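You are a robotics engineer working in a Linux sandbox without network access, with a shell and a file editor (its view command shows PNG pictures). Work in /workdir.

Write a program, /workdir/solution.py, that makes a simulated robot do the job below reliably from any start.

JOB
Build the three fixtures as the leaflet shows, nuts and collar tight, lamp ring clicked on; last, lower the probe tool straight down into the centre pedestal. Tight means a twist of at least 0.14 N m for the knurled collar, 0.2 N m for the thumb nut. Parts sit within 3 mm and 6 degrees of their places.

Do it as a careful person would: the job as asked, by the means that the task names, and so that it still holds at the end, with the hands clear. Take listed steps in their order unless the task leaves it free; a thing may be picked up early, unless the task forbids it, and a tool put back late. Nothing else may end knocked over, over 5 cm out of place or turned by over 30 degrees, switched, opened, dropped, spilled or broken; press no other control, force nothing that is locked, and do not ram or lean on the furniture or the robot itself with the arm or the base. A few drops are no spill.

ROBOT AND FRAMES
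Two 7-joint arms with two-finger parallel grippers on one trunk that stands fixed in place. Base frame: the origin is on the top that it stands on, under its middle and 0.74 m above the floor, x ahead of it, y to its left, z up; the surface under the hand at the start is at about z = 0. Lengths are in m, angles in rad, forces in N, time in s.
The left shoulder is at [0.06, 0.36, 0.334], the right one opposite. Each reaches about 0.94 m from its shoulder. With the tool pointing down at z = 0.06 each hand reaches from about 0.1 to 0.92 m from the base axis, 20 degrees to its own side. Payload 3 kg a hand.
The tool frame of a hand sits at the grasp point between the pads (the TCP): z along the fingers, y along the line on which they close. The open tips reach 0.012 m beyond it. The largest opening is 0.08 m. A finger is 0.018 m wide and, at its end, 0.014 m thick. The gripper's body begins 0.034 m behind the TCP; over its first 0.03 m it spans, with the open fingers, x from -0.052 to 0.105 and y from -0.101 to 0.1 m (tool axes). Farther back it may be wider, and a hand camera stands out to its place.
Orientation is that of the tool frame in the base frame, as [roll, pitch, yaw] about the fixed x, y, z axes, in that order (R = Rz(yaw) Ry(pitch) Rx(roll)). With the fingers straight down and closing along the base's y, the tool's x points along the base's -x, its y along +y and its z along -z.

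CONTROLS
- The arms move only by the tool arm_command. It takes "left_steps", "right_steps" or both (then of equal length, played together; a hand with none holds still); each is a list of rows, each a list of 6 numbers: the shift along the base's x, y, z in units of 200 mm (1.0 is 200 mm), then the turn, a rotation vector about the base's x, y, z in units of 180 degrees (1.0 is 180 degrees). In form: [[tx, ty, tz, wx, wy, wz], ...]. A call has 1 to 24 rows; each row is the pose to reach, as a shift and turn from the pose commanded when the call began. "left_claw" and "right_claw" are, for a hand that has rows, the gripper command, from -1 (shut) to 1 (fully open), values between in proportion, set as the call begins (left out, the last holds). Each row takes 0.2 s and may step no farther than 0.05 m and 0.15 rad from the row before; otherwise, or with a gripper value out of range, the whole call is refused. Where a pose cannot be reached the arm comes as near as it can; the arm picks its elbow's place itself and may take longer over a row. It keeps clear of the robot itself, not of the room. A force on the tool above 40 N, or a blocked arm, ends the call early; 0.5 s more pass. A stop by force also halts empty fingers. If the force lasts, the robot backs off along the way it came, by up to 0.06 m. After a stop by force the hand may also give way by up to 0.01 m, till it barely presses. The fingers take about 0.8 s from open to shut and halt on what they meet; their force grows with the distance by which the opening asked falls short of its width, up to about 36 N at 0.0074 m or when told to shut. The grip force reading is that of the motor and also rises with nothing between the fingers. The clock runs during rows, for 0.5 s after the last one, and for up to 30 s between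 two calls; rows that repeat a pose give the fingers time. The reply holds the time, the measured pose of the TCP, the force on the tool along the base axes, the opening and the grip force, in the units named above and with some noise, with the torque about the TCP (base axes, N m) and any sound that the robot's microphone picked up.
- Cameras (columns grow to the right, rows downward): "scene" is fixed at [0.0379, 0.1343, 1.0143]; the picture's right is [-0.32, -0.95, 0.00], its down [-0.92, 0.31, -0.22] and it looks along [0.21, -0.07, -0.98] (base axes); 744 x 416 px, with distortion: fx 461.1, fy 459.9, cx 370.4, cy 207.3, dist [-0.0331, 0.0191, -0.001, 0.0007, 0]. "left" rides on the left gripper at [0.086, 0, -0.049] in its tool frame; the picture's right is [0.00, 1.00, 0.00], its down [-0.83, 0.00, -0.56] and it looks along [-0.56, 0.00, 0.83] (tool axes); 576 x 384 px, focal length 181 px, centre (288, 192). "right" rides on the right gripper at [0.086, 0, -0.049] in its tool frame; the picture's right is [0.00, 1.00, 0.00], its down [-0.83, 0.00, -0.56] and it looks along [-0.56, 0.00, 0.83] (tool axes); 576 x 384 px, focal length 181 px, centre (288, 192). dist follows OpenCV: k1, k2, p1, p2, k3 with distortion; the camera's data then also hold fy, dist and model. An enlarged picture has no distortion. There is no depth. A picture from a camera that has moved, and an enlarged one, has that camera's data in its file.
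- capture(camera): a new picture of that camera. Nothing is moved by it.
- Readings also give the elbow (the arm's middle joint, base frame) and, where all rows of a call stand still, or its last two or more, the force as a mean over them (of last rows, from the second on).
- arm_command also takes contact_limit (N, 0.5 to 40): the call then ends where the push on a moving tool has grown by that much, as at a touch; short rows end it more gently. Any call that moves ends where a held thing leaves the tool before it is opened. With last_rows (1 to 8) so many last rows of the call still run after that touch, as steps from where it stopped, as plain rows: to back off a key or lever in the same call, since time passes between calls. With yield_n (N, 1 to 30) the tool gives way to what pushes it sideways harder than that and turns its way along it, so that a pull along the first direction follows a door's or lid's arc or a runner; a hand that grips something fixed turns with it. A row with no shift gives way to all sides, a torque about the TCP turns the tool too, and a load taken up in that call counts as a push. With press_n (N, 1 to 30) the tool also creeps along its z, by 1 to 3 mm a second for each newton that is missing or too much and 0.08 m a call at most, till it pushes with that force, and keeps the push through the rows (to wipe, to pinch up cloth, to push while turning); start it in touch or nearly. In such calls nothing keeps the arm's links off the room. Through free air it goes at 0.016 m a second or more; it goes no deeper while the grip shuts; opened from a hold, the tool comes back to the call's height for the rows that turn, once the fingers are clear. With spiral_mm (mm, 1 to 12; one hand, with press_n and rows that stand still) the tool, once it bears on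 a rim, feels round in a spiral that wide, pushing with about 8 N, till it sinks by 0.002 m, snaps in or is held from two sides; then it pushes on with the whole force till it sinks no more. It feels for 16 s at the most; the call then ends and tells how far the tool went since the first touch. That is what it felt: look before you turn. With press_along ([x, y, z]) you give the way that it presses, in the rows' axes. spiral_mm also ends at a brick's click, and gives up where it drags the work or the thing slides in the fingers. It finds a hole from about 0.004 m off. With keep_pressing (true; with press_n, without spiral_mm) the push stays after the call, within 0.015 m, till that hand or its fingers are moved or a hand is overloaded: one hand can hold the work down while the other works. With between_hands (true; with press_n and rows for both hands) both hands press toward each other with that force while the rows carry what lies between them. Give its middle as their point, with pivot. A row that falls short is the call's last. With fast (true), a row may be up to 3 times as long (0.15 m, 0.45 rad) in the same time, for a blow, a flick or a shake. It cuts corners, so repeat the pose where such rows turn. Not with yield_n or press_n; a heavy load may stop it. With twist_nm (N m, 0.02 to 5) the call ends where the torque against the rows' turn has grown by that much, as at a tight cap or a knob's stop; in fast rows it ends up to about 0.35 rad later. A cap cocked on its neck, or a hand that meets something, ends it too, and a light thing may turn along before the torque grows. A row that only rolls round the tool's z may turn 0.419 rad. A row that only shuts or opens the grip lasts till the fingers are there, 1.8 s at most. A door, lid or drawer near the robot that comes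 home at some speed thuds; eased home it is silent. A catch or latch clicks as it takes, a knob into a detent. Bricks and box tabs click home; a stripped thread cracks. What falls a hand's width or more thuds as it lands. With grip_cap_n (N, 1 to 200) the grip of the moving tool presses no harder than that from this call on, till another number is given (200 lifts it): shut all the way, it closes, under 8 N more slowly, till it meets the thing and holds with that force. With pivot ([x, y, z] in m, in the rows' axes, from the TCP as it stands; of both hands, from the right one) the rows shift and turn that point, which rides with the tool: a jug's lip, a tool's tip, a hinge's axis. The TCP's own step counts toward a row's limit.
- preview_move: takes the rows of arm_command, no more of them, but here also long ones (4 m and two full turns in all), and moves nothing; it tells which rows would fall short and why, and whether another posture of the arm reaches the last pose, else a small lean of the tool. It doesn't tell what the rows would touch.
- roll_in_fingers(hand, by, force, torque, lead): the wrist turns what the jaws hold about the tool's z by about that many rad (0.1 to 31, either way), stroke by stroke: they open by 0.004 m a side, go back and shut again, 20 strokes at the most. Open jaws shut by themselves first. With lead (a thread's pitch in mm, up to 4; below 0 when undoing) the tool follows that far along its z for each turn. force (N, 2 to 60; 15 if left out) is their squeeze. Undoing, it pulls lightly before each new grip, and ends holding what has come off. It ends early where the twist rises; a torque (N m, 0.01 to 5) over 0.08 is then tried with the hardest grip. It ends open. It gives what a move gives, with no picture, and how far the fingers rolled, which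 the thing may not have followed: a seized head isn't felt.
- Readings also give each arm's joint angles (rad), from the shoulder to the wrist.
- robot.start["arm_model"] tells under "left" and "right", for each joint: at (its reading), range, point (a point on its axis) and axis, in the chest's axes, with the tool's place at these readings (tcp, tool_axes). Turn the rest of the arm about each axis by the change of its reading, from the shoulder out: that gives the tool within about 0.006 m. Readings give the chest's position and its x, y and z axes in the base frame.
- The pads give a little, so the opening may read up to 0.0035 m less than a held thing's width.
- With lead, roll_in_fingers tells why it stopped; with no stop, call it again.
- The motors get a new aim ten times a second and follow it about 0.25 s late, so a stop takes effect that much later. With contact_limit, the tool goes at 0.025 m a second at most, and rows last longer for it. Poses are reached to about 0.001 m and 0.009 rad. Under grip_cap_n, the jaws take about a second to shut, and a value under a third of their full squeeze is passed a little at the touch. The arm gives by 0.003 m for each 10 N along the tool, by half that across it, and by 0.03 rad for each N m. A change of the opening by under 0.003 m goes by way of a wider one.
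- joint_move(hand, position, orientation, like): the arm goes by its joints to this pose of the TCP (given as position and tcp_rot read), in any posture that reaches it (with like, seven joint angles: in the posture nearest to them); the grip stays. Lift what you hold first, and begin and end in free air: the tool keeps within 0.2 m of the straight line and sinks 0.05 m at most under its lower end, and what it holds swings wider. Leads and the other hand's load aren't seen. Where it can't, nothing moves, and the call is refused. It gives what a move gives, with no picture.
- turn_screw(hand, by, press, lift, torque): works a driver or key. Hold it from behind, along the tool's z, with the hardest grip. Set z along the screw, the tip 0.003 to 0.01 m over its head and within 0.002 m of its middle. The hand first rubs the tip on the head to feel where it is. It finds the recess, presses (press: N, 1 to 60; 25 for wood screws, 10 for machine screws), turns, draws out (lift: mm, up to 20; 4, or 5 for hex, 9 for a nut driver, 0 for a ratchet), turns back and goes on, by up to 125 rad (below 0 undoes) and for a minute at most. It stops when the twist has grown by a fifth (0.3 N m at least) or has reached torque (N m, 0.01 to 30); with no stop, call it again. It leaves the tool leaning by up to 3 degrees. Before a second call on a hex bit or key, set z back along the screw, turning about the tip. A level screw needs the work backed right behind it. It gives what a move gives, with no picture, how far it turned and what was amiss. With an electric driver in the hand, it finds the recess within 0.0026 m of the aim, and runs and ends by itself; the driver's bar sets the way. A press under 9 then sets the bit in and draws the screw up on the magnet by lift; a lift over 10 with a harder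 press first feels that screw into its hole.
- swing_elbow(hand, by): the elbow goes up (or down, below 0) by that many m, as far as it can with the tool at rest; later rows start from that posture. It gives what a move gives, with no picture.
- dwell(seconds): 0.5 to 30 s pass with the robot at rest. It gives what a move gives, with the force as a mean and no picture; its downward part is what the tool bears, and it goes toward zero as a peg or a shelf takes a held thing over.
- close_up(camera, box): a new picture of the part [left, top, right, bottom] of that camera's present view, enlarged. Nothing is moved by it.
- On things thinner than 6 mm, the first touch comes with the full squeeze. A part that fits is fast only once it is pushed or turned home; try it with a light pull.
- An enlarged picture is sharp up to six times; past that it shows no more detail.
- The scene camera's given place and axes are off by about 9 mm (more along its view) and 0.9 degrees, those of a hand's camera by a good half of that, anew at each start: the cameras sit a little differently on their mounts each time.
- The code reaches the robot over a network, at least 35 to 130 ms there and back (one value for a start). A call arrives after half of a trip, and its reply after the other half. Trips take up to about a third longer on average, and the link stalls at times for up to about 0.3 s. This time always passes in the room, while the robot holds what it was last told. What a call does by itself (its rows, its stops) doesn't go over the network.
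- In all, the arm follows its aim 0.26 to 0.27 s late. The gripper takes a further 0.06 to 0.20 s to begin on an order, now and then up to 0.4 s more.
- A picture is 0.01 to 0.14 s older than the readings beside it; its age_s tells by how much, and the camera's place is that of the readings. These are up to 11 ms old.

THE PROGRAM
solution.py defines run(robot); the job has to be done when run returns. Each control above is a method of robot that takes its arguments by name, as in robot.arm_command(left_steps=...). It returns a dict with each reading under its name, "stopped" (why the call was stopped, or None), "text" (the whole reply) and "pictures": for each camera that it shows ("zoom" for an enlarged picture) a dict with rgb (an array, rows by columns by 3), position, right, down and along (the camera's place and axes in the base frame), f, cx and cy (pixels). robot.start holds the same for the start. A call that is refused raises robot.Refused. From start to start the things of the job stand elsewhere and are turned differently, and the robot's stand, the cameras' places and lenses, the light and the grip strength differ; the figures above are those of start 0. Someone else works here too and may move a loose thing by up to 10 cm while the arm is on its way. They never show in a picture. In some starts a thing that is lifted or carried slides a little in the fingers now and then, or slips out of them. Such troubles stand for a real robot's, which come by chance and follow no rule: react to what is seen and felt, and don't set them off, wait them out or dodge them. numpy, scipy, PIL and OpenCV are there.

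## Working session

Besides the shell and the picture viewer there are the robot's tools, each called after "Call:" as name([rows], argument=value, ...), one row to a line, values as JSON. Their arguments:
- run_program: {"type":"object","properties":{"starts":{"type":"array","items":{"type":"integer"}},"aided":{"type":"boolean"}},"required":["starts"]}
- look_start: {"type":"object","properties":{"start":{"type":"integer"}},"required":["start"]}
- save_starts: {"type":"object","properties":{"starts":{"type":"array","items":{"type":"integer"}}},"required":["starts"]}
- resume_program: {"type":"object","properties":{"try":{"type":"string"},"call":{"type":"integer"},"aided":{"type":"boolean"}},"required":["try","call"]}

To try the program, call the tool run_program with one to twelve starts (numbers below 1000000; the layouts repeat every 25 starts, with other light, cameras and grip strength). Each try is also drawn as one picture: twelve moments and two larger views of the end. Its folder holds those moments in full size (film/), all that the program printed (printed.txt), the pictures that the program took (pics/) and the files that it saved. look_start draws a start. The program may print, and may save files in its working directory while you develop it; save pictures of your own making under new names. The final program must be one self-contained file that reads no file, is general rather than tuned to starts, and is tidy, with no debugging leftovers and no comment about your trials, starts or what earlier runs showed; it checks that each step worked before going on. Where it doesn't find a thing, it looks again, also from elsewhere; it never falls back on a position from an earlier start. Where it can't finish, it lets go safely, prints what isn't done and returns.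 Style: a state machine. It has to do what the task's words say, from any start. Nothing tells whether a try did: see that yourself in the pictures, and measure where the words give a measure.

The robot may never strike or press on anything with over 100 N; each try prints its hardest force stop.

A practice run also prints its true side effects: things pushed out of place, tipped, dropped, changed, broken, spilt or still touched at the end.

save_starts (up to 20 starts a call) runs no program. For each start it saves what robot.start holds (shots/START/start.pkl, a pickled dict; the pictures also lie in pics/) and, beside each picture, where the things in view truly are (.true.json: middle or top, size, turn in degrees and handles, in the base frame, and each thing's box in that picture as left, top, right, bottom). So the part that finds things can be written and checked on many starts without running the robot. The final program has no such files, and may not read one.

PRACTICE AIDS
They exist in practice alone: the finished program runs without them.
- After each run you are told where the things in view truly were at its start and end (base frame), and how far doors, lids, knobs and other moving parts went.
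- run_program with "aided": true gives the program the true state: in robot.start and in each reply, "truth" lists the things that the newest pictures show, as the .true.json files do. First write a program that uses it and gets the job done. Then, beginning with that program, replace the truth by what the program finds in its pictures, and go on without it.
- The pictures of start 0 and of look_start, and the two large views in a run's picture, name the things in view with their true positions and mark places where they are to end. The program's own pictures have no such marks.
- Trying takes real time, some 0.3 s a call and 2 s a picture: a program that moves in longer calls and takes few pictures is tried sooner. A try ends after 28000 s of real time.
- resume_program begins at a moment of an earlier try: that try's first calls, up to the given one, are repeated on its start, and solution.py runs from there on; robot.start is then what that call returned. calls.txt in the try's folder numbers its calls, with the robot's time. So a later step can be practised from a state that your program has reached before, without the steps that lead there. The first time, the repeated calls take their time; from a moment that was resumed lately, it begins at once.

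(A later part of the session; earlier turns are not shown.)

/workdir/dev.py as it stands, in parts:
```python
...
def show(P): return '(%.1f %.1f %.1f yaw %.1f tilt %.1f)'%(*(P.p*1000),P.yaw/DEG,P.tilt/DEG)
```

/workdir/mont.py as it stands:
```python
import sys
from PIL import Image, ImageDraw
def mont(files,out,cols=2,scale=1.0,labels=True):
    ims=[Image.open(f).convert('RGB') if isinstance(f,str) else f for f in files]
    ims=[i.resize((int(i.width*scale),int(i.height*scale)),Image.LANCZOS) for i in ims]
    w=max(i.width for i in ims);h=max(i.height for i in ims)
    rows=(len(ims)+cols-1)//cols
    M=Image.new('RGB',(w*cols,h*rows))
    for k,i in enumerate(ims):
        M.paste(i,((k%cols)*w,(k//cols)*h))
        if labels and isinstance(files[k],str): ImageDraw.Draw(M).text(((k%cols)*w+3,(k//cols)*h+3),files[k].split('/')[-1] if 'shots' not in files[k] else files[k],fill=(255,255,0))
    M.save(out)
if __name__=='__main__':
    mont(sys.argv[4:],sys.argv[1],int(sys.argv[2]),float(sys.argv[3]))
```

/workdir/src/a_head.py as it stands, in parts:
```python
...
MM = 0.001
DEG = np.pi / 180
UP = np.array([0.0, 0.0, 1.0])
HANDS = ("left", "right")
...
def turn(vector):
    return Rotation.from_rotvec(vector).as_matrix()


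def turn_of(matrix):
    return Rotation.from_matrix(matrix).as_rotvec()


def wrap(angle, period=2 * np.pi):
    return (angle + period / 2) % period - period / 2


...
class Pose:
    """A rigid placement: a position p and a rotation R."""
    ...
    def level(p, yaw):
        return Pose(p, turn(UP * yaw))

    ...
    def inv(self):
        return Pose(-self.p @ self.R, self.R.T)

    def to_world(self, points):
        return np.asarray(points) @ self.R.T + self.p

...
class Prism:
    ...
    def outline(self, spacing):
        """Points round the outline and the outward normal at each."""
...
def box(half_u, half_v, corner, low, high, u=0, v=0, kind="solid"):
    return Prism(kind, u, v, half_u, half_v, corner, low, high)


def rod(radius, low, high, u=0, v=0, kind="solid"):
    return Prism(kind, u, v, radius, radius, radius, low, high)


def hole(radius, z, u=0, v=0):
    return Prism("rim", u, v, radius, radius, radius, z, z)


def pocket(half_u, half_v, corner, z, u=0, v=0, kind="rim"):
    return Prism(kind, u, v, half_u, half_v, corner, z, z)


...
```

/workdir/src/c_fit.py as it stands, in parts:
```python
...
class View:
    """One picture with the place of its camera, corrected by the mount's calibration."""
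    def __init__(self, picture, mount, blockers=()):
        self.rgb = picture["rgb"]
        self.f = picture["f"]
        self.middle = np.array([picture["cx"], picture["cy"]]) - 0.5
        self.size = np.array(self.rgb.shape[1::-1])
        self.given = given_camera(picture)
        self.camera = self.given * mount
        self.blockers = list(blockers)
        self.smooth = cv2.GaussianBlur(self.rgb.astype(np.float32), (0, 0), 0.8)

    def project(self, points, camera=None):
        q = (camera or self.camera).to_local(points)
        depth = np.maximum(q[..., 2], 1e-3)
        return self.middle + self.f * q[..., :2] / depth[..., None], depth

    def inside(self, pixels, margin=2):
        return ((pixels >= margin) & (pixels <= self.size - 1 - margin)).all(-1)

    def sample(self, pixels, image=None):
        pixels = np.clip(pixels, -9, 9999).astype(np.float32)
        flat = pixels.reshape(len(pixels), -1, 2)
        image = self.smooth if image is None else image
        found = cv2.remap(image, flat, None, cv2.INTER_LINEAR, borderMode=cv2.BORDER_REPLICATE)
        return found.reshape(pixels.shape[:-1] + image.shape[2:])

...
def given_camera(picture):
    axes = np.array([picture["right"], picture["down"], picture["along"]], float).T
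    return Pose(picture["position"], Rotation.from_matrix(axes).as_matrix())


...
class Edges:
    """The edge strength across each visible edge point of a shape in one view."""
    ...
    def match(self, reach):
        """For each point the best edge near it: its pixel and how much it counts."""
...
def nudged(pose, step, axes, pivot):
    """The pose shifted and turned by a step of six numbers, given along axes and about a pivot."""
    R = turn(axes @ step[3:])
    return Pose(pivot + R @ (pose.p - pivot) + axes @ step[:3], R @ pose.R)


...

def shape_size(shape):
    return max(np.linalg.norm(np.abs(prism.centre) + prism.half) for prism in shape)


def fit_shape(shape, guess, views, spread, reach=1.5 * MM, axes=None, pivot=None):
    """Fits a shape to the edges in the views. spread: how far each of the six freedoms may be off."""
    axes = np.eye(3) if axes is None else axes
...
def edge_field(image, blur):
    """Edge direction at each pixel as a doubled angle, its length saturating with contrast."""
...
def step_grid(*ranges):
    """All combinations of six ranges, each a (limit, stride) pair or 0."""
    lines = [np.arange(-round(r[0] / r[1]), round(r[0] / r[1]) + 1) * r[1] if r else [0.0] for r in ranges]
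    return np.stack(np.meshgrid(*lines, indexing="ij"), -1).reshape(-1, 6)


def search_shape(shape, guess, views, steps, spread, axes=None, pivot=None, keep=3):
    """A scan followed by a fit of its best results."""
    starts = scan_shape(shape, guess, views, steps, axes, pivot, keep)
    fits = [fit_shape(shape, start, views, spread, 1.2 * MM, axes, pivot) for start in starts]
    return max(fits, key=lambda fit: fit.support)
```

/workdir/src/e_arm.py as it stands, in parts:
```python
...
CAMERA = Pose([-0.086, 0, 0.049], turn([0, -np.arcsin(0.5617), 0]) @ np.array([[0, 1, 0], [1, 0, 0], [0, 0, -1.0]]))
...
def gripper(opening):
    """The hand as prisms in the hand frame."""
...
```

Call:
run_program(starts=[2,3,4,5,6,7,8,9,10,11])

```text
start 2: the program ran to its end; ended at 69 s after 56 calls; force stops 0; side effects: none; picture: runs/011_start2/film.png
truly, at the start (base frame, m): rotary base middle [0.247, 0.206, 0.009], turned -106.0 degrees; steel plate middle [0.325, 0.174, 0.005], turned -91.0 degrees; chrome barrel middle [0.405, 0.288, 0.022], turned -90.0 degrees; blue ring middle [0.18, 0.302, 0.005], turned -79.0 degrees; brass core middle [0.405, 0.246, 0.02], turned -90.0 degrees; trial key tool middle [0.405, -0.325, 0.056], turned -90.0 degrees; pedestal block middle [0.218, -0.448, 0.02], turned -104.0 degrees; green cell middle [0.341, 0.338, 0.013], turned -102.0 degrees; spring contact middle [0.405, 0.204, 0.024], turned -90.0 degrees; pedestal barrel middle [0.405, 0.162, 0.035], turned -90.0 degrees; trial probe tool middle [0.405, -0.269, 0.047], turned -90.0 degrees; nest base middle [0.178, -0.261, 0.006], turned -69.0 degrees; reader housing middle [0.269, -0.313, 0.007], turned -67.0 degrees; trial stylus tool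 middle [0.405, -0.381, 0.047], turned -90.0 degrees; knurled collar middle [0.322, 0.292, 0.007], turned -110.0 degrees; lamp ring middle [0.256, 0.324, 0.005], turned -75.0 degrees
truly, at the end (base frame, m): rotary base middle [0.247, 0.206, 0.009], turned -106.0 degrees; steel plate middle [0.325, 0.174, 0.005], turned -91.0 degrees; chrome barrel middle [0.405, 0.288, 0.022], turned -90.0 degrees; blue ring middle [0.18, 0.302, 0.005], turned -79.0 degrees; brass core middle [0.405, 0.246, 0.02], turned -90.0 degrees; trial key tool middle [0.405, -0.325, 0.056], turned -90.0 degrees; pedestal block middle [0.218, -0.448, 0.02], turned -104.0 degrees; green cell middle [0.341, 0.338, 0.013], turned -102.0 degrees; spring contact middle [0.405, 0.204, 0.024], turned -90.0 degrees; pedestal barrel middle [0.405, 0.162, 0.035], turned -90.0 degrees; trial probe tool middle [0.405, -0.269, 0.047], turned -90.0 degrees; nest base middle [0.178, -0.261, 0.006], turned -69.0 degrees; reader housing middle [0.269, -0.313, 0.007], turned -67.0 degrees; trial stylus tool middle [0.405, -0.381, 0.047], turned -90.0 degrees; knurled collar middle [0.322, 0.292, 0.007], turned -110.0 degrees; lamp ring middle [0.256, 0.324, 0.005], turned -75.0 degrees

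start 3: the program ran to its end; ended at 69 s after 56 calls; force stops 0; side effects: none; picture: runs/011_start3/film.png
truly, at the start (base frame, m): rotary base middle [0.136, 0.098, 0.009], turned -124.0 degrees; steel plate middle [0.323, 0.257, 0.004], turned -94.0 degrees; chrome barrel middle [0.405, 0.288, 0.022], turned -90.0 degrees; blue ring middle [0.234, 0.194, 0.005], turned -59.0 degrees; brass core middle [0.405, 0.246, 0.02], turned -90.0 degrees; trial key tool middle [0.405, -0.325, 0.056], turned -90.0 degrees; pedestal block middle [0.318, -0.467, 0.02], turned -74.0 degrees; green cell middle [0.422, 0.374, 0.013], turned -102.0 degrees; spring contact middle [0.405, 0.204, 0.024], turned -90.0 degrees; pedestal barrel middle [0.405, 0.162, 0.035], turned -90.0 degrees; trial probe tool middle [0.405, -0.269, 0.047], turned -90.0 degrees; nest base middle [0.249, -0.306, 0.006], turned -98.0 degrees; reader housing middle [0.337, -0.328, 0.007], turned -101.0 degrees; trial stylus tool middle [0.405, -0.381, 0.047], turned -90.0 degrees; knurled collar middle [0.226, 0.26, 0.007], turned -88.0 degrees; lamp ring middle [0.297, 0.406, 0.005], turned -109.0 degrees
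truly, at the end (base frame, m): rotary base middle [0.136, 0.098, 0.009], turned -124.0 degrees; steel plate middle [0.323, 0.257, 0.004], turned -94.0 degrees; chrome barrel middle [0.405, 0.288, 0.022], turned -90.0 degrees; blue ring middle [0.234, 0.194, 0.005], turned -59.0 degrees; brass core middle [0.405, 0.246, 0.02], turned -90.0 degrees; trial key tool middle [0.405, -0.325, 0.056], turned -90.0 degrees; pedestal block middle [0.318, -0.467, 0.02], turned -74.0 degrees; green cell middle [0.422, 0.374, 0.013], turned -102.0 degrees; spring contact middle [0.405, 0.204, 0.024], turned -90.0 degrees; pedestal barrel middle [0.405, 0.162, 0.035], turned -90.0 degrees; trial probe tool middle [0.405, -0.269, 0.047], turned -90.0 degrees; nest base middle [0.249, -0.306, 0.006], turned -98.0 degrees; reader housing middle [0.337, -0.328, 0.007], turned -101.0 degrees; trial stylus tool middle [0.405, -0.381, 0.047], turned -90.0 degrees; knurled collar middle [0.226, 0.26, 0.007], turned -88.0 degrees; lamp ring middle [0.297, 0.406, 0.005], turned -109.0 degrees

start 4: the program ran to its end; ended at 68 s after 56 calls; force stops 0; side effects: none; picture: runs/011_start4/film.png
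truly, at the start (base frame, m): rotary base middle [0.119, 0.115, 0.009], turned -112.0 degrees; steel plate middle [0.268, 0.174, 0.003], turned -99.0 degrees; chrome barrel middle [0.405, 0.288, 0.022], turned -90.0 degrees; blue ring middle [0.209, 0.294, 0.005], turned -80.0 degrees; brass core middle [0.405, 0.246, 0.02], turned -90.0 degrees; trial key tool middle [0.405, -0.325, 0.056], turned -90.0 degrees; pedestal block middle [0.249, -0.383, 0.02], turned -83.0 degrees; green cell middle [0.44, 0.406, 0.013], turned -119.0 degrees; spring contact middle [0.405, 0.204, 0.024], turned -90.0 degrees; pedestal barrel middle [0.405, 0.162, 0.035], turned -90.0 degrees; trial probe tool middle [0.405, -0.269, 0.047], turned -90.0 degrees; nest base middle [0.215, -0.254, 0.006], turned -66.0 degrees; reader housing middle [0.329, -0.321, 0.007], turned -92.0 degrees; trial stylus tool middle [0.405, -0.381, 0.047], turned -90.0 degrees; knurled collar middle [0.325, 0.305, 0.007], turned -64.0 degrees; thumb nut middle [0.457, 0.351, 0.009], turned -102.0 degrees
truly, at the end (base frame, m): rotary base middle [0.119, 0.115, 0.009], turned -112.0 degrees; steel plate middle [0.268, 0.174, 0.003], turned -99.0 degrees; chrome barrel middle [0.405, 0.288, 0.022], turned -90.0 degrees; blue ring middle [0.209, 0.294, 0.005], turned -80.0 degrees; brass core middle [0.405, 0.246, 0.02], turned -90.0 degrees; trial key tool middle [0.405, -0.325, 0.056], turned -90.0 degrees; pedestal block middle [0.249, -0.383, 0.02], turned -83.0 degrees; green cell middle [0.44, 0.406, 0.013], turned -119.0 degrees; spring contact middle [0.405, 0.204, 0.024], turned -90.0 degrees; pedestal barrel middle [0.405, 0.162, 0.035], turned -90.0 degrees; trial probe tool middle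 [0.405, -0.269, 0.047], turned -90.0 degrees; nest base middle [0.215, -0.254, 0.006], turned -66.0 degrees; reader housing middle [0.329, -0.321, 0.007], turned -92.0 degrees; trial stylus tool middle [0.405, -0.381, 0.047], turned -90.0 degrees; knurled collar middle [0.325, 0.305, 0.007], turned -64.0 degrees; lamp ring middle [0.223, 0.347, 0.005], turned -56.0 degrees

start 5: the program ran to its end; ended at 69 s after 56 calls; force stops 0; side effects: none; picture: runs/011_start5/film.png
truly, at the start (base frame, m): rotary base middle [0.251, 0.222, 0.009], turned -98.0 degrees; steel plate middle [0.326, 0.18, 0.009], turned -56.0 degrees; chrome barrel middle [0.405, 0.288, 0.022], turned -90.0 degrees; blue ring middle [0.181, 0.248, 0.005], turned -110.0 degrees; brass core middle [0.405, 0.246, 0.02], turned -90.0 degrees; trial key tool middle [0.405, -0.325, 0.056], turned -90.0 degrees; pedestal block middle [0.315, -0.455, 0.02], turned -116.0 degrees; green cell middle [0.297, 0.307, 0.013], turned -64.0 degrees; spring contact middle [0.405, 0.204, 0.024], turned -90.0 degrees; pedestal barrel middle [0.405, 0.162, 0.035], turned -90.0 degrees; trial probe tool middle [0.405, -0.269, 0.047], turned -90.0 degrees; nest base middle [0.181, -0.207, 0.006], turned -82.0 degrees; reader housing middle [0.296, -0.298, 0.007], turned -102.0 degrees; trial stylus tool middle [0.405, -0.381, 0.047], turned -90.0 degrees; knurled collar middle [0.339, 0.34, 0.007], turned -97.0 degrees; lamp ring middle [0.305, 0.419, 0.005], turned -95.0 degrees
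truly, at the end (base frame, m): rotary base middle [0.251, 0.222, 0.009], turned -98.0 degrees; steel plate middle [0.326, 0.18, 0.009], turned -56.0 degrees; chrome barrel middle [0.405, 0.288, 0.022], turned -90.0 degrees; blue ring middle [0.181, 0.248, 0.005], turned -110.0 degrees; brass core middle [0.405, 0.246, 0.02], turned -90.0 degrees; trial key tool middle [0.405, -0.325, 0.056], turned -90.0 degrees; pedestal block middle [0.315, -0.455, 0.02], turned -116.0 degrees; green cell middle [0.297, 0.307, 0.013], turned -64.0 degrees; spring contact middle [0.405, 0.204, 0.024], turned -90.0 degrees; pedestal barrel middle [0.405, 0.162, 0.035], turned -90.0 degrees; trial probe tool middle [0.405, -0.269, 0.047], turned -90.0 degrees; nest base middle [0.181, -0.207, 0.006], turned -82.0 degrees; reader housing middle [0.296, -0.298, 0.007], turned -102.0 degrees; trial stylus tool middle [0.405, -0.381, 0.047], turned -90.0 degrees; knurled collar middle [0.339, 0.34, 0.007], turned -97.0 degrees; lamp ring middle [0.305, 0.419, 0.005], turned -95.0 degrees

start 6: the program ran to its end; ended at 69 s after 56 calls; force stops 0; side effects: none; picture: runs/011_start6/film.png
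truly, at the start (base frame, m): rotary base middle [0.225, 0.217, 0.009], turned -88.0 degrees; steel plate middle [0.313, 0.253, 0.004], turned -88.0 degrees; chrome barrel middle [0.405, 0.288, 0.022], turned -90.0 degrees; blue ring middle [0.16, 0.289, 0.005], turned -98.0 degrees; brass core middle [0.405, 0.246, 0.02], turned -90.0 degrees; trial key tool middle [0.405, -0.325, 0.056], turned -90.0 degrees; pedestal block middle [0.267, -0.447, 0.02], turned -103.0 degrees; green cell middle [0.289, 0.409, 0.013], turned -95.0 degrees; spring contact middle [0.405, 0.204, 0.024], turned -90.0 degrees; pedestal barrel middle [0.405, 0.162, 0.035], turned -90.0 degrees; trial probe tool middle [0.405, -0.269, 0.047], turned -90.0 degrees; nest base middle [0.205, -0.29, 0.006], turned -70.0 degrees; reader housing middle [0.328, -0.347, 0.007], turned -74.0 degrees; trial stylus tool middle [0.405, -0.381, 0.047], turned -90.0 degrees; knurled collar middle [0.348, 0.326, 0.007], turned -96.0 degrees; lamp ring middle [0.352, 0.387, 0.005], turned -118.0 degrees
truly, at the end (base frame, m): rotary base middle [0.225, 0.217, 0.009], turned -88.0 degrees; steel plate middle [0.313, 0.253, 0.004], turned -88.0 degrees; chrome barrel middle [0.405, 0.288, 0.022], turned -90.0 degrees; blue ring middle [0.16, 0.289, 0.005], turned -98.0 degrees; brass core middle [0.405, 0.246, 0.02], turned -90.0 degrees; trial key tool middle [0.405, -0.325, 0.056], turned -90.0 degrees; pedestal block middle [0.267, -0.447, 0.02], turned -103.0 degrees; green cell middle [0.289, 0.409, 0.013], turned -95.0 degrees; spring contact middle [0.405, 0.204, 0.024], turned -90.0 degrees; pedestal barrel middle [0.405, 0.162, 0.035], turned -90.0 degrees; trial probe tool middle [0.405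, -0.269, 0.047], turned -90.0 degrees; nest base middle [0.205, -0.29, 0.006], turned -70.0 degrees; reader housing middle [0.328, -0.347, 0.007], turned -74.0 degrees; trial stylus tool middle [0.405, -0.381, 0.047], turned -90.0 degrees; knurled collar middle [0.348, 0.326, 0.007], turned -96.0 degrees; lamp ring middle [0.352, 0.387, 0.005], turned -118.0 degrees

start 7: the program ran to its end; ended at 69 s after 56 calls; force stops 0; side effects: none; picture: runs/011_start7/film.png
truly, at the start (base frame, m): rotary base middle [0.267, 0.237, 0.009], turned -90.0 degrees; steel plate middle [0.347, 0.206, 0.011], turned -91.0 degrees; chrome barrel middle [0.405, 0.288, 0.022], turned -90.0 degrees; blue ring middle [0.144, 0.238, 0.005], turned -102.0 degrees; brass core middle [0.405, 0.246, 0.02], turned -90.0 degrees; trial key tool middle [0.405, -0.325, 0.056], turned -90.0 degrees; pedestal block middle [0.293, -0.416, 0.02], turned -111.0 degrees; green cell middle [0.311, 0.366, 0.013], turned -97.0 degrees; spring contact middle [0.405, 0.204, 0.024], turned -90.0 degrees; pedestal barrel middle [0.405, 0.162, 0.035], turned -90.0 degrees; trial probe tool middle [0.405, -0.269, 0.047], turned -90.0 degrees; nest base middle [0.185, -0.333, 0.006], turned -84.0 degrees; reader housing middle [0.319, -0.294, 0.007], turned -96.0 degrees; trial stylus tool middle [0.405, -0.381, 0.047], turned -90.0 degrees; knurled collar middle [0.322, 0.32, 0.007], turned -55.0 degrees; lamp ring middle [0.179, 0.384, 0.005], turned -117.0 degrees
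truly, at the end (base frame, m): rotary base middle [0.267, 0.237, 0.009], turned -90.0 degrees; steel plate middle [0.347, 0.206, 0.011], turned -91.0 degrees; chrome barrel middle [0.405, 0.288, 0.022], turned -90.0 degrees; blue ring middle [0.144, 0.238, 0.005], turned -102.0 degrees; brass core middle [0.405, 0.246, 0.02], turned -90.0 degrees; trial key tool middle [0.405, -0.325, 0.056], turned -90.0 degrees; pedestal block middle [0.293, -0.416, 0.02], turned -111.0 degrees; green cell middle [0.311, 0.366, 0.013], turned -97.0 degrees; spring contact middle [0.405, 0.204, 0.024], turned -90.0 degrees; pedestal barrel middle [0.405, 0.162, 0.035], turned -90.0 degrees; trial probe tool middle [0.405, -0.269, 0.047], turned -90.0 degrees; nest base middle [0.185, -0.333, 0.006], turned -84.0 degrees; reader housing middle [0.319, -0.294, 0.007], turned -96.0 degrees; trial stylus tool middle [0.405, -0.381, 0.047], turned -90.0 degrees; knurled collar middle [0.322, 0.32, 0.007], turned -55.0 degrees; lamp ring middle [0.179, 0.384, 0.005], turned -117.0 degrees

start 8: the program ran to its end; ended at 71 s after 56 calls; force stops 0; side effects: none; picture: runs/011_start8/film.png
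truly, at the start (base frame, m): rotary base middle [0.235, 0.205, 0.009], turned -80.0 degrees; steel plate middle [0.33, 0.215, 0.014], turned -89.0 degrees; chrome barrel middle [0.405, 0.288, 0.022], turned -90.0 degrees; blue ring middle [0.338, 0.366, 0.005], turned -83.0 degrees; brass core middle [0.405, 0.246, 0.02], turned -90.0 degrees; trial key tool middle [0.405, -0.325, 0.056], turned -90.0 degrees; green cell middle [0.217, 0.393, 0.013], turned -114.0 degrees; spring contact middle [0.405, 0.204, 0.024], turned -90.0 degrees; pedestal barrel middle [0.405, 0.162, 0.035], turned -90.0 degrees; trial probe tool middle [0.405, -0.269, 0.047], turned -90.0 degrees; trial stylus tool middle [0.405, -0.381, 0.047], turned -90.0 degrees; knurled collar middle [0.348, 0.288, 0.007], turned -81.0 degrees; lamp ring middle [0.378, 0.416, 0.005], turned -83.0 degrees; thumb nut middle [0.485, 0.344, 0.009], turned -62.0 degrees; thumb nut middle [0.461, -0.395, 0.009], turned -80.0 degrees; leaflet middle [0.571, -0.035, 0.133], turned -86.0 degrees
truly, at the end (base frame, m): rotary base middle [0.235, 0.205, 0.009], turned -80.0 degrees; steel plate middle [0.33, 0.215, 0.014], turned -89.0 degrees; chrome barrel middle [0.405, 0.288, 0.022], turned -90.0 degrees; blue ring middle [0.338, 0.366, 0.005], turned -83.0 degrees; brass core middle [0.405, 0.246, 0.02], turned -90.0 degrees; trial key tool middle [0.405, -0.325, 0.056], turned -90.0 degrees; pedestal block middle [0.198, -0.428, 0.02], turned -76.0 degrees; green cell middle [0.217, 0.393, 0.013], turned -114.0 degrees; spring contact middle [0.405, 0.204, 0.024], turned -90.0 degrees; pedestal barrel middle [0.405, 0.162, 0.035], turned -90.0 degrees; trial probe tool middle [0.405, -0.269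, 0.047], turned -90.0 degrees; nest base middle [0.164, -0.237, 0.006], turned -87.0 degrees; reader housing middle [0.286, -0.335, 0.007], turned -67.0 degrees; trial stylus tool middle [0.405, -0.381, 0.047], turned -90.0 degrees; knurled collar middle [0.348, 0.288, 0.007], turned -81.0 degrees; lamp ring middle [0.378, 0.416, 0.005], turned -83.0 degrees

start 9: the program ran to its end; ended at 71 s after 56 calls; force stops 0; side effects: none; picture: runs/011_start9/film.png
truly, at the start (base frame, m): rotary base middle [0.195, 0.203, 0.009], turned -82.0 degrees; steel plate middle [0.344, 0.198, 0.01], turned -93.0 degrees; chrome barrel middle [0.405, 0.288, 0.022], turned -90.0 degrees; blue ring middle [0.231, 0.311, 0.005], turned -101.0 degrees; brass core middle [0.405, 0.246, 0.02], turned -90.0 degrees; trial key tool middle [0.405, -0.325, 0.056], turned -90.0 degrees; pedestal block middle [0.214, -0.352, 0.02], turned -100.0 degrees; green cell middle [0.316, 0.268, 0.013], turned -61.0 degrees; spring contact middle [0.405, 0.204, 0.024], turned -90.0 degrees; pedestal barrel middle [0.405, 0.162, 0.035], turned -90.0 degrees; trial probe tool middle [0.405, -0.269, 0.047], turned -90.0 degrees; nest base middle [0.137, -0.231, 0.006], turned -91.0 degrees; reader housing middle [0.33, -0.285, 0.007], turned -98.0 degrees; trial stylus tool middle [0.405, -0.381, 0.047], turned -90.0 degrees; knurled collar middle [0.338, 0.333, 0.007], turned -91.0 degrees; lamp ring middle [0.254, 0.384, 0.005], turned -76.0 degrees
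truly, at the end (base frame, m): rotary base middle [0.195, 0.203, 0.009], turned -82.0 degrees; steel plate middle [0.344, 0.198, 0.01], turned -93.0 degrees; chrome barrel middle [0.405, 0.288, 0.022], turned -90.0 degrees; blue ring middle [0.231, 0.311, 0.005], turned -101.0 degrees; brass core middle [0.405, 0.246, 0.02], turned -90.0 degrees; trial key tool middle [0.405, -0.325, 0.056], turned -90.0 degrees; pedestal block middle [0.214, -0.352, 0.02], turned -100.0 degrees; green cell middle [0.316, 0.268, 0.013], turned -61.0 degrees; spring contact middle [0.405, 0.204, 0.024], turned -90.0 degrees; pedestal barrel middle [0.405, 0.162, 0.035], turned -90.0 degrees; trial probe tool middle [0.405, -0.269, 0.047], turned -90.0 degrees; nest base middle [0.137, -0.231, 0.006], turned -91.0 degrees; reader housing middle [0.33, -0.285, 0.007], turned -98.0 degrees; trial stylus tool middle [0.405, -0.381, 0.047], turned -90.0 degrees; knurled collar middle [0.338, 0.333, 0.007], turned -91.0 degrees; lamp ring middle [0.254, 0.384, 0.005], turned -76.0 degrees

start 10: the program ran to its end; ended at 70 s after 56 calls; force stops 0; side effects: none; picture: runs/011_start10/film.png
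truly, at the start (base frame, m): steel plate middle [0.29, 0.237, 0.004], turned -124.0 degrees; chrome barrel middle [0.405, 0.288, 0.022], turned -90.0 degrees; blue ring middle [0.223, 0.249, 0.005], turned -67.0 degrees; brass core middle [0.405, 0.246, 0.02], turned -90.0 degrees; trial key tool middle [0.405, -0.325, 0.056], turned -90.0 degrees; pedestal block middle [0.183, -0.435, 0.02], turned -97.0 degrees; green cell middle [0.22, 0.366, 0.013], turned -113.0 degrees; spring contact middle [0.405, 0.204, 0.024], turned -90.0 degrees; pedestal barrel middle [0.405, 0.162, 0.035], turned -90.0 degrees; trial probe tool middle [0.405, -0.269, 0.047], turned -90.0 degrees; nest base middle [0.156, -0.196, 0.006], turned -120.0 degrees; reader housing middle [0.242, -0.316, 0.007], turned -53.0 degrees; trial stylus tool middle [0.405, -0.381, 0.047], turned -90.0 degrees; knurled collar middle [0.311, 0.307, 0.007], turned -75.0 degrees; lamp ring middle [0.273, 0.365, 0.005], turned -124.0 degrees; thumb nut middle [0.467, 0.381, 0.009], turned -117.0 degrees
truly, at the end (base frame, m): rotary base middle [0.17, 0.148, 0.009], turned -81.0 degrees; steel plate middle [0.29, 0.237, 0.004], turned -124.0 degrees; chrome barrel middle [0.405, 0.288, 0.022], turned -90.0 degrees; blue ring middle [0.223, 0.249, 0.005], turned -67.0 degrees; brass core middle [0.405, 0.246, 0.02], turned -90.0 degrees; trial key tool middle [0.405, -0.325, 0.056], turned -90.0 degrees; pedestal block middle [0.183, -0.435, 0.02], turned -97.0 degrees; green cell middle [0.22, 0.366, 0.013], turned -113.0 degrees; spring contact middle [0.405, 0.204, 0.024], turned -90.0 degrees; pedestal barrel middle [0.405, 0.162, 0.035], turned -90.0 degrees; trial probe tool middle [0.405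, -0.269, 0.047], turned -90.0 degrees; nest base middle [0.156, -0.196, 0.006], turned -120.0 degrees; reader housing middle [0.242, -0.316, 0.007], turned -53.0 degrees; trial stylus tool middle [0.405, -0.381, 0.047], turned -90.0 degrees; knurled collar middle [0.311, 0.307, 0.007], turned -75.0 degrees; lamp ring middle [0.273, 0.365, 0.005], turned -124.0 degrees

start 11: the program ran to its end; ended at 68 s after 56 calls; force stops 0; side effects: none; picture: runs/011_start11/film.png
truly, at the start (base frame, m): rotary base middle [0.171, 0.185, 0.009], turned -91.0 degrees; steel plate middle [0.249, 0.251, 0.003], turned -88.0 degrees; chrome barrel middle [0.405, 0.288, 0.022], turned -90.0 degrees; blue ring middle [0.186, 0.314, 0.005], turned -67.0 degrees; brass core middle [0.405, 0.246, 0.02], turned -90.0 degrees; trial key tool middle [0.405, -0.325, 0.056], turned -90.0 degrees; pedestal block middle [0.32, -0.397, 0.02], turned -90.0 degrees; green cell middle [0.456, 0.403, 0.013], turned -112.0 degrees; spring contact middle [0.405, 0.204, 0.024], turned -90.0 degrees; pedestal barrel middle [0.405, 0.162, 0.035], turned -90.0 degrees; trial probe tool middle [0.405, -0.269, 0.047], turned -90.0 degrees; nest base middle [0.159, -0.207, 0.006], turned -74.0 degrees; reader housing middle [0.289, -0.315, 0.007], turned -97.0 degrees; trial stylus tool middle [0.405, -0.381, 0.047], turned -90.0 degrees; knurled collar middle [0.309, 0.323, 0.007], turned -62.0 degrees; lamp ring middle [0.352, 0.419, 0.005], turned -68.0 degrees
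truly, at the end (base frame, m): rotary base middle [0.171, 0.185, 0.009], turned -91.0 degrees; steel plate middle [0.249, 0.251, 0.003], turned -88.0 degrees; chrome barrel middle [0.405, 0.288, 0.022], turned -90.0 degrees; blue ring middle [0.186, 0.314, 0.005], turned -67.0 degrees; brass core middle [0.405, 0.246, 0.02], turned -90.0 degrees; trial key tool middle [0.405, -0.325, 0.056], turned -90.0 degrees; pedestal block middle [0.32, -0.397, 0.02], turned -90.0 degrees; green cell middle [0.456, 0.403, 0.013], turned -112.0 degrees; spring contact middle [0.405, 0.204, 0.024], turned -90.0 degrees; pedestal barrel middle [0.405, 0.162, 0.035], turned -90.0 degrees; trial probe tool middle [0.405, -0.269, 0.047], turned -90.0 degrees; nest base middle [0.159, -0.207, 0.006], turned -74.0 degrees; reader housing middle [0.289, -0.315, 0.007], turned -97.0 degrees; trial stylus tool middle [0.405, -0.381, 0.047], turned -90.0 degrees; knurled collar middle [0.309, 0.323, 0.007], turned -62.0 degrees; lamp ring middle [0.352, 0.419, 0.005], turned -68.0 degrees
```

```bash
cd /workdir && cat > src/b_parts.py <<'E'
# ---------------------------------------------------------------- the things of the job
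# Sizes in mm. A thing's frame has its origin under its middle, u along the row and v away from the robot.

class Kind:
    """What a thing looks like.

    face: the height of the outline by which it is searched for.
    period: the turn after which it looks the same (0 for a round thing).
    paint: a prism inside it, on whose outline the colour is read.
    tint: its colour against the table's, as log red/green and log blue/green.
    """

    def __init__(self, name, shape, face=0, period=360, paint=None, tint=(0, 0)):
        self.name, self.shape, self.paint, self.tint = name, shape, paint, np.array(tint)
        self.face, self.period = face * MM, period * DEG
        self.height = max(prism.high for prism in shape)
        self.size = shape_size(shape)


RUST = (0.9, -0.7)
BASE_PLATE = Kind("base plate", [
    box(178.4, 58.3, 0, 0, 12, v=0.6), pocket(46.7, 26.7, 0, 12, u=-118, kind="line"),
    pocket(31.7, 40.75, 0, 12, v=11, kind="line"), pocket(52.7, 26.7, 0, 12, u=122, kind="line"),
    rod(2.5, 12, 20.5, -158, -18, "bulk"), rod(2.5, 12, 22, -22.2, 0, "bulk"), rod(2.5, 12, 22, 22.2, 0, "bulk"),
    rod(2.5, 12, 19.5, 106, 0, "bulk"), rod(3, 12, 37, -86.2, 0, "bulk"), rod(3, 12, 38, 158.7, 0, "bulk")],
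    12, 360, pocket(170, 50, 0, 10))
PARTS_RACK = Kind("parts rack", [box(84.5, 16.5, 0, 3, 13.5), box(98.5, 16.6, 0, 0, 3)],
                  13.5, 180, pocket(80, 13, 0, 8), RUST)
TOOL_RACK = Kind("tool rack", [box(84, 14, 0, 38.4, 49.5), box(96, 14, 0, 0, 3),
                               box(3, 14, 0, 3, 38.4, u=-81), box(3, 14, 0, 3, 38.4, u=81)],
                 49.5, 180, pocket(80, 11, 0, 42), RUST)
STAND = Kind("plate stand", [box(28, 15, 0, 0, 3), box(2, 15, 0, 3, 11, u=-11), box(2, 15, 0, 3, 11, u=11)],
             3, 180, pocket(25, 12, 0, 2), RUST)

ROTARY = Kind("rotary base", [
    box(46, 26, 3, 0, 12), hole(10.3, 12, -14), hole(3.7, 12, 32), hole(2.8, 12, -40, -18),
    rod(1.9, 12, 16.3, -30, 12), rod(1.9, 12, 16.3, 2, -12)], 12, 360, pocket(42, 22, 0, 9))
NEST = Kind("nest base", [
    box(51.8, 25.9, 3, 0, 12.6), pocket(31.4, 20.45, 0, 12.6, u=-16), hole(3, 8.6, -16), hole(3.55, 12.6, 36.5)],
    12.6, 360, pocket(48, 22, 0, 9))
PEDESTAL = Kind("pedestal block", [
    box(30.4, 39.9, 3, 0, 5.1), box(13.4, 13.4, 0, 5.1, 33.5, v=-11), rod(11, 33.5, 39.7, 0, -11),
    hole(8.85, 39.7, 0, -11), rod(9.1, 5.1, 15, 0, 25.3), hole(7.5, 15, 0, 25.3),
    hole(3.1, 5.1, -22.5, -11), hole(3.1, 5.1, 22.5, -11)], 5.1, 360, pocket(27, 36, 0, 4))
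HOUSING = Kind("reader housing", [
    box(30.8, 19.9, 4, 0, 15), pocket(26.9, 16, 2, 15), hole(2.9, 13.5, 16, 5)],
    15, 360, pocket(26, 16, 0, 12), (0.15, -0.9))
STEEL = Kind("steel plate", [
    box(21.8, 18.9, 2, 0, 4.9), hole(10.7, 4.9), hole(2.75, 4.9, -16, 12), hole(2.75, 4.9, 16, -12)],
    4.9, 180, pocket(18, 15, 8, 4))
NUT = Kind("thumb nut", [rod(12.2, 7, 16.9), hole(3.25, 16.9), rod(7.4, 0, 7)],
           16.9, 0, hole(8, 15), (0.3, -1.2))
BLUE_RING = Kind("blue ring", [rod(14.9, 0, 9), hole(10.95, 9)], 9, 0, hole(13, 8), (-1.0, 0.7))
LAMP_RING = Kind("lamp ring", [rod(11.3, 0, 10), hole(3.1, 10)], 10, 0, hole(7.5, 9), (1.3, 0))
COLLAR = Kind("knurled collar", [rod(13.6, 0, 13), hole(8.75, 13)], 13, 0, hole(11.2, 12), (-0.1, -0.05))
CELL = Kind("green cell", [rod(7.05, 0, 23.6), rod(2.15, 23.6, 25)], 23.6, 0, hole(3, 6), (-0.5, -0.2))
CHROME = Kind("chrome barrel", [rod(9.9, 0, 36), hole(7.15, 36)], 36, 0, hole(8.5, 35))
CORE = Kind("brass core", [rod(8.9, 23.7, 30.8), pocket(1.75, 4.5, 0, 30.8), rod(6.8, 0, 23.7)],
            30.8, 180, hole(6.5, 29), (0.2, -1.0))
CONTACT = Kind("spring contact", [rod(5.4, 0, 37), rod(1.7, 37, 40.3)], 37, 0, hole(3.5, 25), (1.3, 0))
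BARREL = Kind("pedestal barrel", [rod(8.5, 0, 62), hole(2.5, 62)], 62, 0, hole(5.5, 60))
PROBE = Kind("probe tool", [
    box(14.6, 9.9, 3.5, 51.5, 64), box(9.1, 7.8, 0, 47, 51.5), box(6.35, 6.35, 0, 35.4, 47), rod(1.1, 0, 35.4),
    pocket(3.8, 5.7, 0, 64, u=-8.3), pocket(3.8, 5.7, 0, 64, u=8.3), box(20.5, 1.5, 0, 54, 58, kind="bulk")],
    64, 180, pocket(11, 7, 0, 60))
KEY = Kind("key tool", [
    box(15.7, 10.7, 3.5, 45.2, 61.3), box(10.8, 9.1, 0, 39.6, 45.2), box(8.35, 8.35, 0, 24.5, 39.6),
    box(1.33, 3.9, 0, 0, 24.5), pocket(3.8, 5.7, 0, 61.3, u=-9.5), pocket(3.8, 5.7, 0, 61.3, u=9.5),
    box(21.5, 1.5, 0, 50, 54, kind="bulk")], 61.3, 180, pocket(12, 8, 0, 57))
STYLUS = Kind("stylus tool", [
    box(13.8, 10.35, 3.5, 53.6, 68.7), box(8.9, 8.9, 0, 49, 53.6), box(7.1, 7.1, 0, 38, 49), rod(2.44, 0, 38),
    pocket(3.8, 5.7, 0, 68.7, u=-7.55), pocket(3.8, 5.7, 0, 68.7, u=7.55), box(19.5, 1.5, 0, 58, 62, kind="bulk")],
    68.7, 180, pocket(10, 7, 0, 64))


E
python3 - <<'E'
import re
a=open('/workdir/src/a_head.py').read(); c=open('/workdir/src/c_fit.py').read()
f='''def shape_size(shape):
    return max(np.linalg.norm(np.abs(prism.centre) + prism.half) for prism in shape)


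'''
assert f in c
open('/workdir/src/c_fit.py','w').write(c.replace(f,''))
f='''def shape_size(shape):
    """How far the shape reaches from its upright axis."""
    return max(np.linalg.norm(np.abs(p.centre) + p.half - p.corner) + p.corner for p in shape)


'''
open('/workdir/src/a_head.py','w').write(a.rstrip('\n')+'\n\n\n'+f)
E
cat > src/d_find.py <<'E'
# ---------------------------------------------------------------- searching the table

def flatten(views, z, low, high, pitch):
    """The views laid out on the level plane at height z: rows run along x, columns along y."""
    xs, ys = (np.arange(low[k], high[k], pitch) for k in (0, 1))
    grid = np.stack(np.broadcast_arrays(xs[:, None], ys[None, :], z), -1)
    field = np.zeros(grid.shape[:2] + (2,), np.float32)
    for view in views:
        pixels = view.project(grid)[0]
        seen = view.inside(pixels, 0)
        if seen.any():
            field[seen] = edge_field(view.sample(pixels), 1.1)[seen]
    return field


def template(kind, yaw, pitch):
    """The edge directions of a thing's face, as a kernel for the flattened edge field."""
    half = int(kind.size / pitch) + 2
    kernel = np.zeros((2 * half + 1, 2 * half + 1, 2), np.float32)
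    R, count = turn(UP * yaw)[:2, :2], 0
    for prism in kind.shape:
        if prism.kind != "bulk" and abs(prism.high - kind.face) < 2 * MM:
            points, normals = (x @ R.T for x in prism.outline(pitch / 2))
            doubled = np.c_[normals[:, 1] ** 2 - normals[:, 0] ** 2, 2 * normals[:, 0] * normals[:, 1]]
            np.add.at(kernel, tuple(np.round(points / pitch + half).astype(int).T), doubled)
            count += len(points)
    return kernel / count


def candidates(kind, views, low, high, foot=0.0, count=12):
    """Level poses inside the zone at which the edges best match the thing's face."""
    pitch = MM if kind.size < 40 * MM else 1.5 * MM if kind.size < 90 * MM else 3 * MM
    low, high = np.array(low) - kind.size, np.array(high) + kind.size
    field = flatten(views, foot + kind.face, low, high, pitch)
    yaws = np.arange(0, min(kind.period, np.pi), 2.5 * pitch / kind.size) if kind.period else [0.0]
    best, best_yaw = np.full(field.shape[:2], -1.0), np.zeros(field.shape[:2])
    for yaw in yaws:
        kernel = template(kind, yaw, pitch)
        for flip in range(2 if kind.period > np.pi else 1):
            turned = kernel[::-1, ::-1] if flip else kernel
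            score = sum(cv2.filter2D(field[..., k], -1, turned[..., k], borderType=cv2.BORDER_CONSTANT) for k in (0, 1))
            best_yaw[score > best] = yaw + flip * np.pi
            best = np.maximum(best, score)
    found, radius = [], int(0.3 * kind.size / pitch) + 2
    for _ in range(count):
        i, j = np.unravel_index(best.argmax(), best.shape)
        if best[i, j] < 0.12:
            break
        found.append(Pose.level(np.r_[low + np.array([i, j]) * pitch, foot], best_yaw[i, j]))
        found[-1].score = best[i, j]
        best[max(i - radius, 0):i + radius + 1, max(j - radius, 0):j + radius + 1] = -1
    return found


def colour_at(views, points):
    """The log colours at those of the points that some view shows, against that view's table colour."""
    colours = [np.zeros((0, 3))]
    for view in views:
        pixels = view.project(points)[0]
        pixels = pixels[view.inside(pixels)]
        if len(pixels):
            colours.append(np.log(view.sample(pixels) + 8) - view.grey)
    return np.vstack(colours)


def tint_at(kind, pose, views):
    xy = kind.paint.outline(kind.size / 8)[0]
    colours = colour_at(views, pose.to_world(np.c_[xy, np.full(len(xy), kind.paint.high)]))
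    return np.median(np.c_[colours[:, ::2] - colours[:, 1:2], colours[:, 1]], 0) if len(colours) else np.full(3, 9.0)


def calibrate(views, plate):
    """Where the camera sits on its mount and where the base plate lies, from views of the plate's lines."""
    sets = []
    for view in views:
        steps = step_grid((18 * MM, 1.5 * MM), (18 * MM, 1.5 * MM), (8 * MM, 4 * MM), 0, 0, 0)
        fit = search_shape(BASE_PLATE.shape, plate, [view], steps, [0.01, 0.01, 0.01, 0.02, 0.02, 0.03], pivot=view.hand.p * [1, 1, 0])
        if fit.support > 0.45:
            edges = Edges(BASE_PLATE.shape, fit.pose, view, MM, 3 * MM)
            edges.match(0.5 * MM)
            edges.weight *= (np.abs(edges.errors(fit.pose)) < 0.4 * MM) * np.where(edges.owners > 0, 1, 0.1)
            sets.append(edges)
    if len(sets) < len(views) - 1:
        return None
    spread = np.array([8 * MM] * 3 + [DEG] * 3 + [20 * MM, 20 * MM, 0.2 * MM, 0.1 * DEG, 0.1 * DEG, 3 * DEG])

    def placed(x):
        return Pose(x[:3], turn(x[3:6])), nudged(plate, x[6:], np.eye(3), plate.p)

    def errors(x):
        mount, pose = placed(x)
        misses = [e.errors(pose, e.view.given * mount) * e.weight / np.linalg.norm(e.weight) for e in sets]
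        return np.r_[np.concatenate(misses) / (0.12 * MM), x / spread]

    solved = least_squares(errors, np.zeros(12), x_scale=spread)
    calibrate.debug = (len(sets), np.sqrt(2 * solved.cost / len(sets)) * 0.12)
    return placed(solved.x)


E
python3 - <<'E'
c=open('/workdir/src/c_fit.py').read()
c=c.replace("""        self.smooth = cv2.GaussianBlur(self.rgb.astype(np.float32), (0, 0), 0.8)
""","""        self.smooth = cv2.GaussianBlur(self.rgb.astype(np.float32), (0, 0), 0.8)
        self.grey = np.median(np.log(self.smooth[::6, ::6].reshape(-1, 3) + 8), 0)
""")
open('/workdir/src/c_fit.py','w').write(c)
E
cat >> dev.py <<'E'
import json
def load(start):
    f=sorted(glob.glob(f'/workdir/runs/01[01]_start{start}/shots.pkl'))[-1]
    return pickle.load(open(f,'rb'))
def mkview(s,mount=None):
    seen=given_camera(s['pic'])*CAMERA.inv()
    v=View(s['pic'],mount or Pose(),[(seen,gripper(s['opening']))]); v.hand=seen
    return v
def truth(start):
    T={}
    for f in glob.glob(f'/workdir/shots/{start}/pics/*.true.json'):
        for t in json.load(open(f))['things']: T[t['name']+(('L' if t['centre'][1]>0 else 'R') if 'nut' in t['name'] else '')]=t
    return T
E
cat > t1.py <<'E'
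from dev import *
import time
M={}
for st in range(12):
    S=load(st)
    for h in HANDS:
        t=time.time()
        full=[mkview(s) for s in S if s['tag']=='full' and s['hand']==h]
        c=candidates(BASE_PLATE,full,(0.15,-0.3),(0.5,0.3),count=3)
        t1=time.time()-t
        g=c[0]
        if abs(wrap(g.yaw+90*DEG))>1.5: g=g*Pose.level((0,0,0),np.pi)
        V=[mkview(s) for s in S if s['tag']=='cal' and s['hand']==h]
        r=calibrate(V,g)
        if r is None: print(st,h,'fail',show(g)); continue
        M[st,h]=r
        print(st,h[0],show(c[0]),'%.2f %.2f'%(c[0].score,c[1].score if len(c)>1 else 0),'|',(r[0].p*1000).round(1),(turn_of(r[0].R)/DEG),show(r[1]),'%d %.2f'%calibrate.debug,'%.1fs %.1fs'%(t1,time.time()-t))
pickle.dump({k:(v[0].p,v[0].R,v[1].p,v[1].R) for k,v in M.items()},open('mounts.pkl','wb'))
E
python3 t1.py
```

```text
0 l (313.1 -46.9 0.0 yaw 91.5 tilt 0.0) 0.32 0.26 | [-5.1 -2.1  4.4] [-0.03  0.09  0.46] (310.4 -49.9 0.0 yaw -90.0 tilt 0.0) 5 0.14 2.5s 5.3s
0 r (310.1 -49.9 0.0 yaw -90.8 tilt 0.0) 0.41 0.26 | [ 0.5 -1.   6.3] [0.06 0.01 0.1 ] (311.3 -50.1 0.0 yaw -90.0 tilt 0.1) 5 0.15 2.2s 4.8s
1 l (316.1 -40.9 0.0 yaw 89.2 tilt 0.0) 0.33 0.25 | [  2.5  -1.6 -16.2] [ 0.27  0.19 -0.57] (310.7 -50.3 -0.0 yaw -90.0 tilt 0.0) 5 0.25 2.3s 5.1s
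1 r (307.1 -49.9 0.0 yaw -88.5 tilt 0.0) 0.42 0.28 | [-3.6 -0.3 -1.2] [-0.46  0.2   0.34] (311.5 -50.8 0.0 yaw -90.0 tilt 0.1) 5 0.20 2.5s 5.6s
2 l (316.1 -40.9 0.0 yaw -90.8 tilt 0.0) 0.34 0.26 | [-3.  -3.3 -4.5] [ 0.43 -0.29  0.18] (309.7 -49.4 0.0 yaw -90.0 tilt 0.1) 5 0.14 2.4s 5.3s
2 r (313.1 -58.9 0.0 yaw -90.8 tilt 0.0) 0.41 0.28 | [  5.   -0.9 -14.4] [-0.13 -0.32 -0.4 ] (309.8 -48.2 -0.0 yaw -89.9 tilt 0.0) 5 0.22 2.3s 5.1s
3 l (310.1 -49.9 0.0 yaw 89.2 tilt 0.0) 0.36 0.24 | [-0.2  1.5  4. ] [0.56 0.02 0.05] (309.5 -49.8 0.0 yaw -90.0 tilt 0.0) 5 0.12 2.3s 5.0s
3 r (304.1 -46.9 0.0 yaw -88.5 tilt 0.0) 0.43 0.27 | [-1.2  2.8 -0.4] [-0.13 -0.36  0.33] (309.1 -49.1 -0.0 yaw -90.0 tilt 0.0) 5 0.13 2.3s 5.1s
4 l (310.1 -37.9 0.0 yaw -90.8 tilt 0.0) 0.34 0.25 | [-4.4 -0.8 -9.9] [-0.06  0.34 -0.07] (309.8 -50.6 -0.0 yaw -90.1 tilt 0.0) 5 0.15 2.4s 5.4s
4 r (307.1 -61.9 0.0 yaw -88.5 tilt 0.0) 0.40 0.26 | [ 4.9 -0.5 -5.2] [-0.18  0.16  0.41] (309.4 -51.3 -0.0 yaw -89.9 tilt 0.0) 5 0.15 2.3s 5.1s
5 l (304.1 -46.9 0.0 yaw -90.8 tilt 0.0) 0.35 0.26 | [-1.   3.6  1.7] [ 0.09  0.12 -0.16] (309.4 -50.5 0.0 yaw -90.0 tilt 0.1) 5 0.13 2.3s 4.9s
5 r (307.1 -46.9 0.0 yaw -90.8 tilt 0.0) 0.38 0.26 | [-0.7 -2.1  6.9] [-0.01 -0.18 -0.06] (308.4 -51.2 0.0 yaw -90.0 tilt 0.1) 5 0.14 2.4s 5.1s
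6 l (313.1 -37.9 0.0 yaw -90.8 tilt 0.0) 0.32 0.27 | [  6.4   1.9 -11.2] [ 0.49 -0.4  -0.05] (309.9 -49.2 -0.0 yaw -89.9 tilt 0.0) 5 0.18 2.3s 5.0s
6 r (313.1 -43.9 0.0 yaw -90.8 tilt 0.0) 0.34 0.25 | [ 1.6 -1.8 12.5] [ 0.14 -0.31 -0.8 ] (310.0 -48.4 0.0 yaw -89.9 tilt 0.0) 5 0.15 2.3s 5.1s
7 l (313.1 -49.9 0.0 yaw -88.5 tilt 0.0) 0.36 0.21 | [-0.8 -0.3  5.6] [ 0.27 -0.43  0.58] (310.5 -49.7 0.0 yaw -90.0 tilt 0.0) 5 0.14 2.3s 5.0s
7 r (310.1 -49.9 0.0 yaw -88.5 tilt 0.0) 0.37 0.25 | [-2.1 -1.1 10.5] [0.4  0.38 0.36] (311.8 -49.9 0.0 yaw -90.0 tilt 0.1) 5 0.17 2.2s 5.2s
8 l (301.1 -43.9 0.0 yaw -90.8 tilt 0.0) 0.39 0.26 | [ 2.1  1.8 -4.6] [-0.35 -0.07 -0.64] (309.1 -50.5 -0.0 yaw -89.9 tilt 0.0) 5 0.13 2.3s 5.0s
8 r (307.1 -58.9 0.0 yaw -90.8 tilt 0.0) 0.36 0.25 | [ 3.6  0.7 -9. ] [-0.29 -0.17  0.26] (308.2 -50.8 -0.0 yaw -90.0 tilt 0.0) 5 0.14 2.3s 5.1s
9 l (301.1 -52.9 0.0 yaw -90.8 tilt 0.0) 0.36 0.23 | [ 6.6  5.9 -2.7] [-0.35 -0.16  0.07] (310.3 -51.1 -0.0 yaw -90.0 tilt 0.0) 5 0.13 2.3s 4.9s
9 r (307.1 -55.9 0.0 yaw -88.5 tilt 0.0) 0.39 0.25 | [3.1 0.1 7.2] [0.07 0.07 0.25] (310.3 -52.1 0.0 yaw -90.0 tilt 0.0) 5 0.14 2.3s 4.9s
10 l (313.1 -40.9 0.0 yaw 91.5 tilt 0.0) 0.33 0.23 | [-4.5  1.7  2.1] [ 0.29 -0.18  0.3 ] (310.6 -49.3 0.0 yaw -90.0 tilt 0.0) 5 0.12 2.2s 4.9s
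10 r (307.1 -49.9 0.0 yaw -90.8 tilt 0.0) 0.37 0.25 | [2.9 4.  9.7] [ 0.41  0.2  -0.16] (311.7 -48.9 0.0 yaw -90.0 tilt 0.0) 5 0.15 2.2s 4.7s
11 l (310.1 -46.9 0.0 yaw -88.5 tilt 0.0) 0.36 0.23 | [ 1.1  0.8 -9.4] [-0.13  0.28  0.36] (309.3 -49.9 -0.0 yaw -90.0 tilt 0.1) 5 0.19 2.2s 4.9s
11 r (313.1 -46.9 0.0 yaw -90.8 tilt 0.0) 0.47 0.28 | [-0.1 -3.7  1.7] [ 0.24 -0.2  -0.13] (308.7 -49.0 0.0 yaw -89.9 tilt 0.0) 5 0.13 2.2s 4.9s
```

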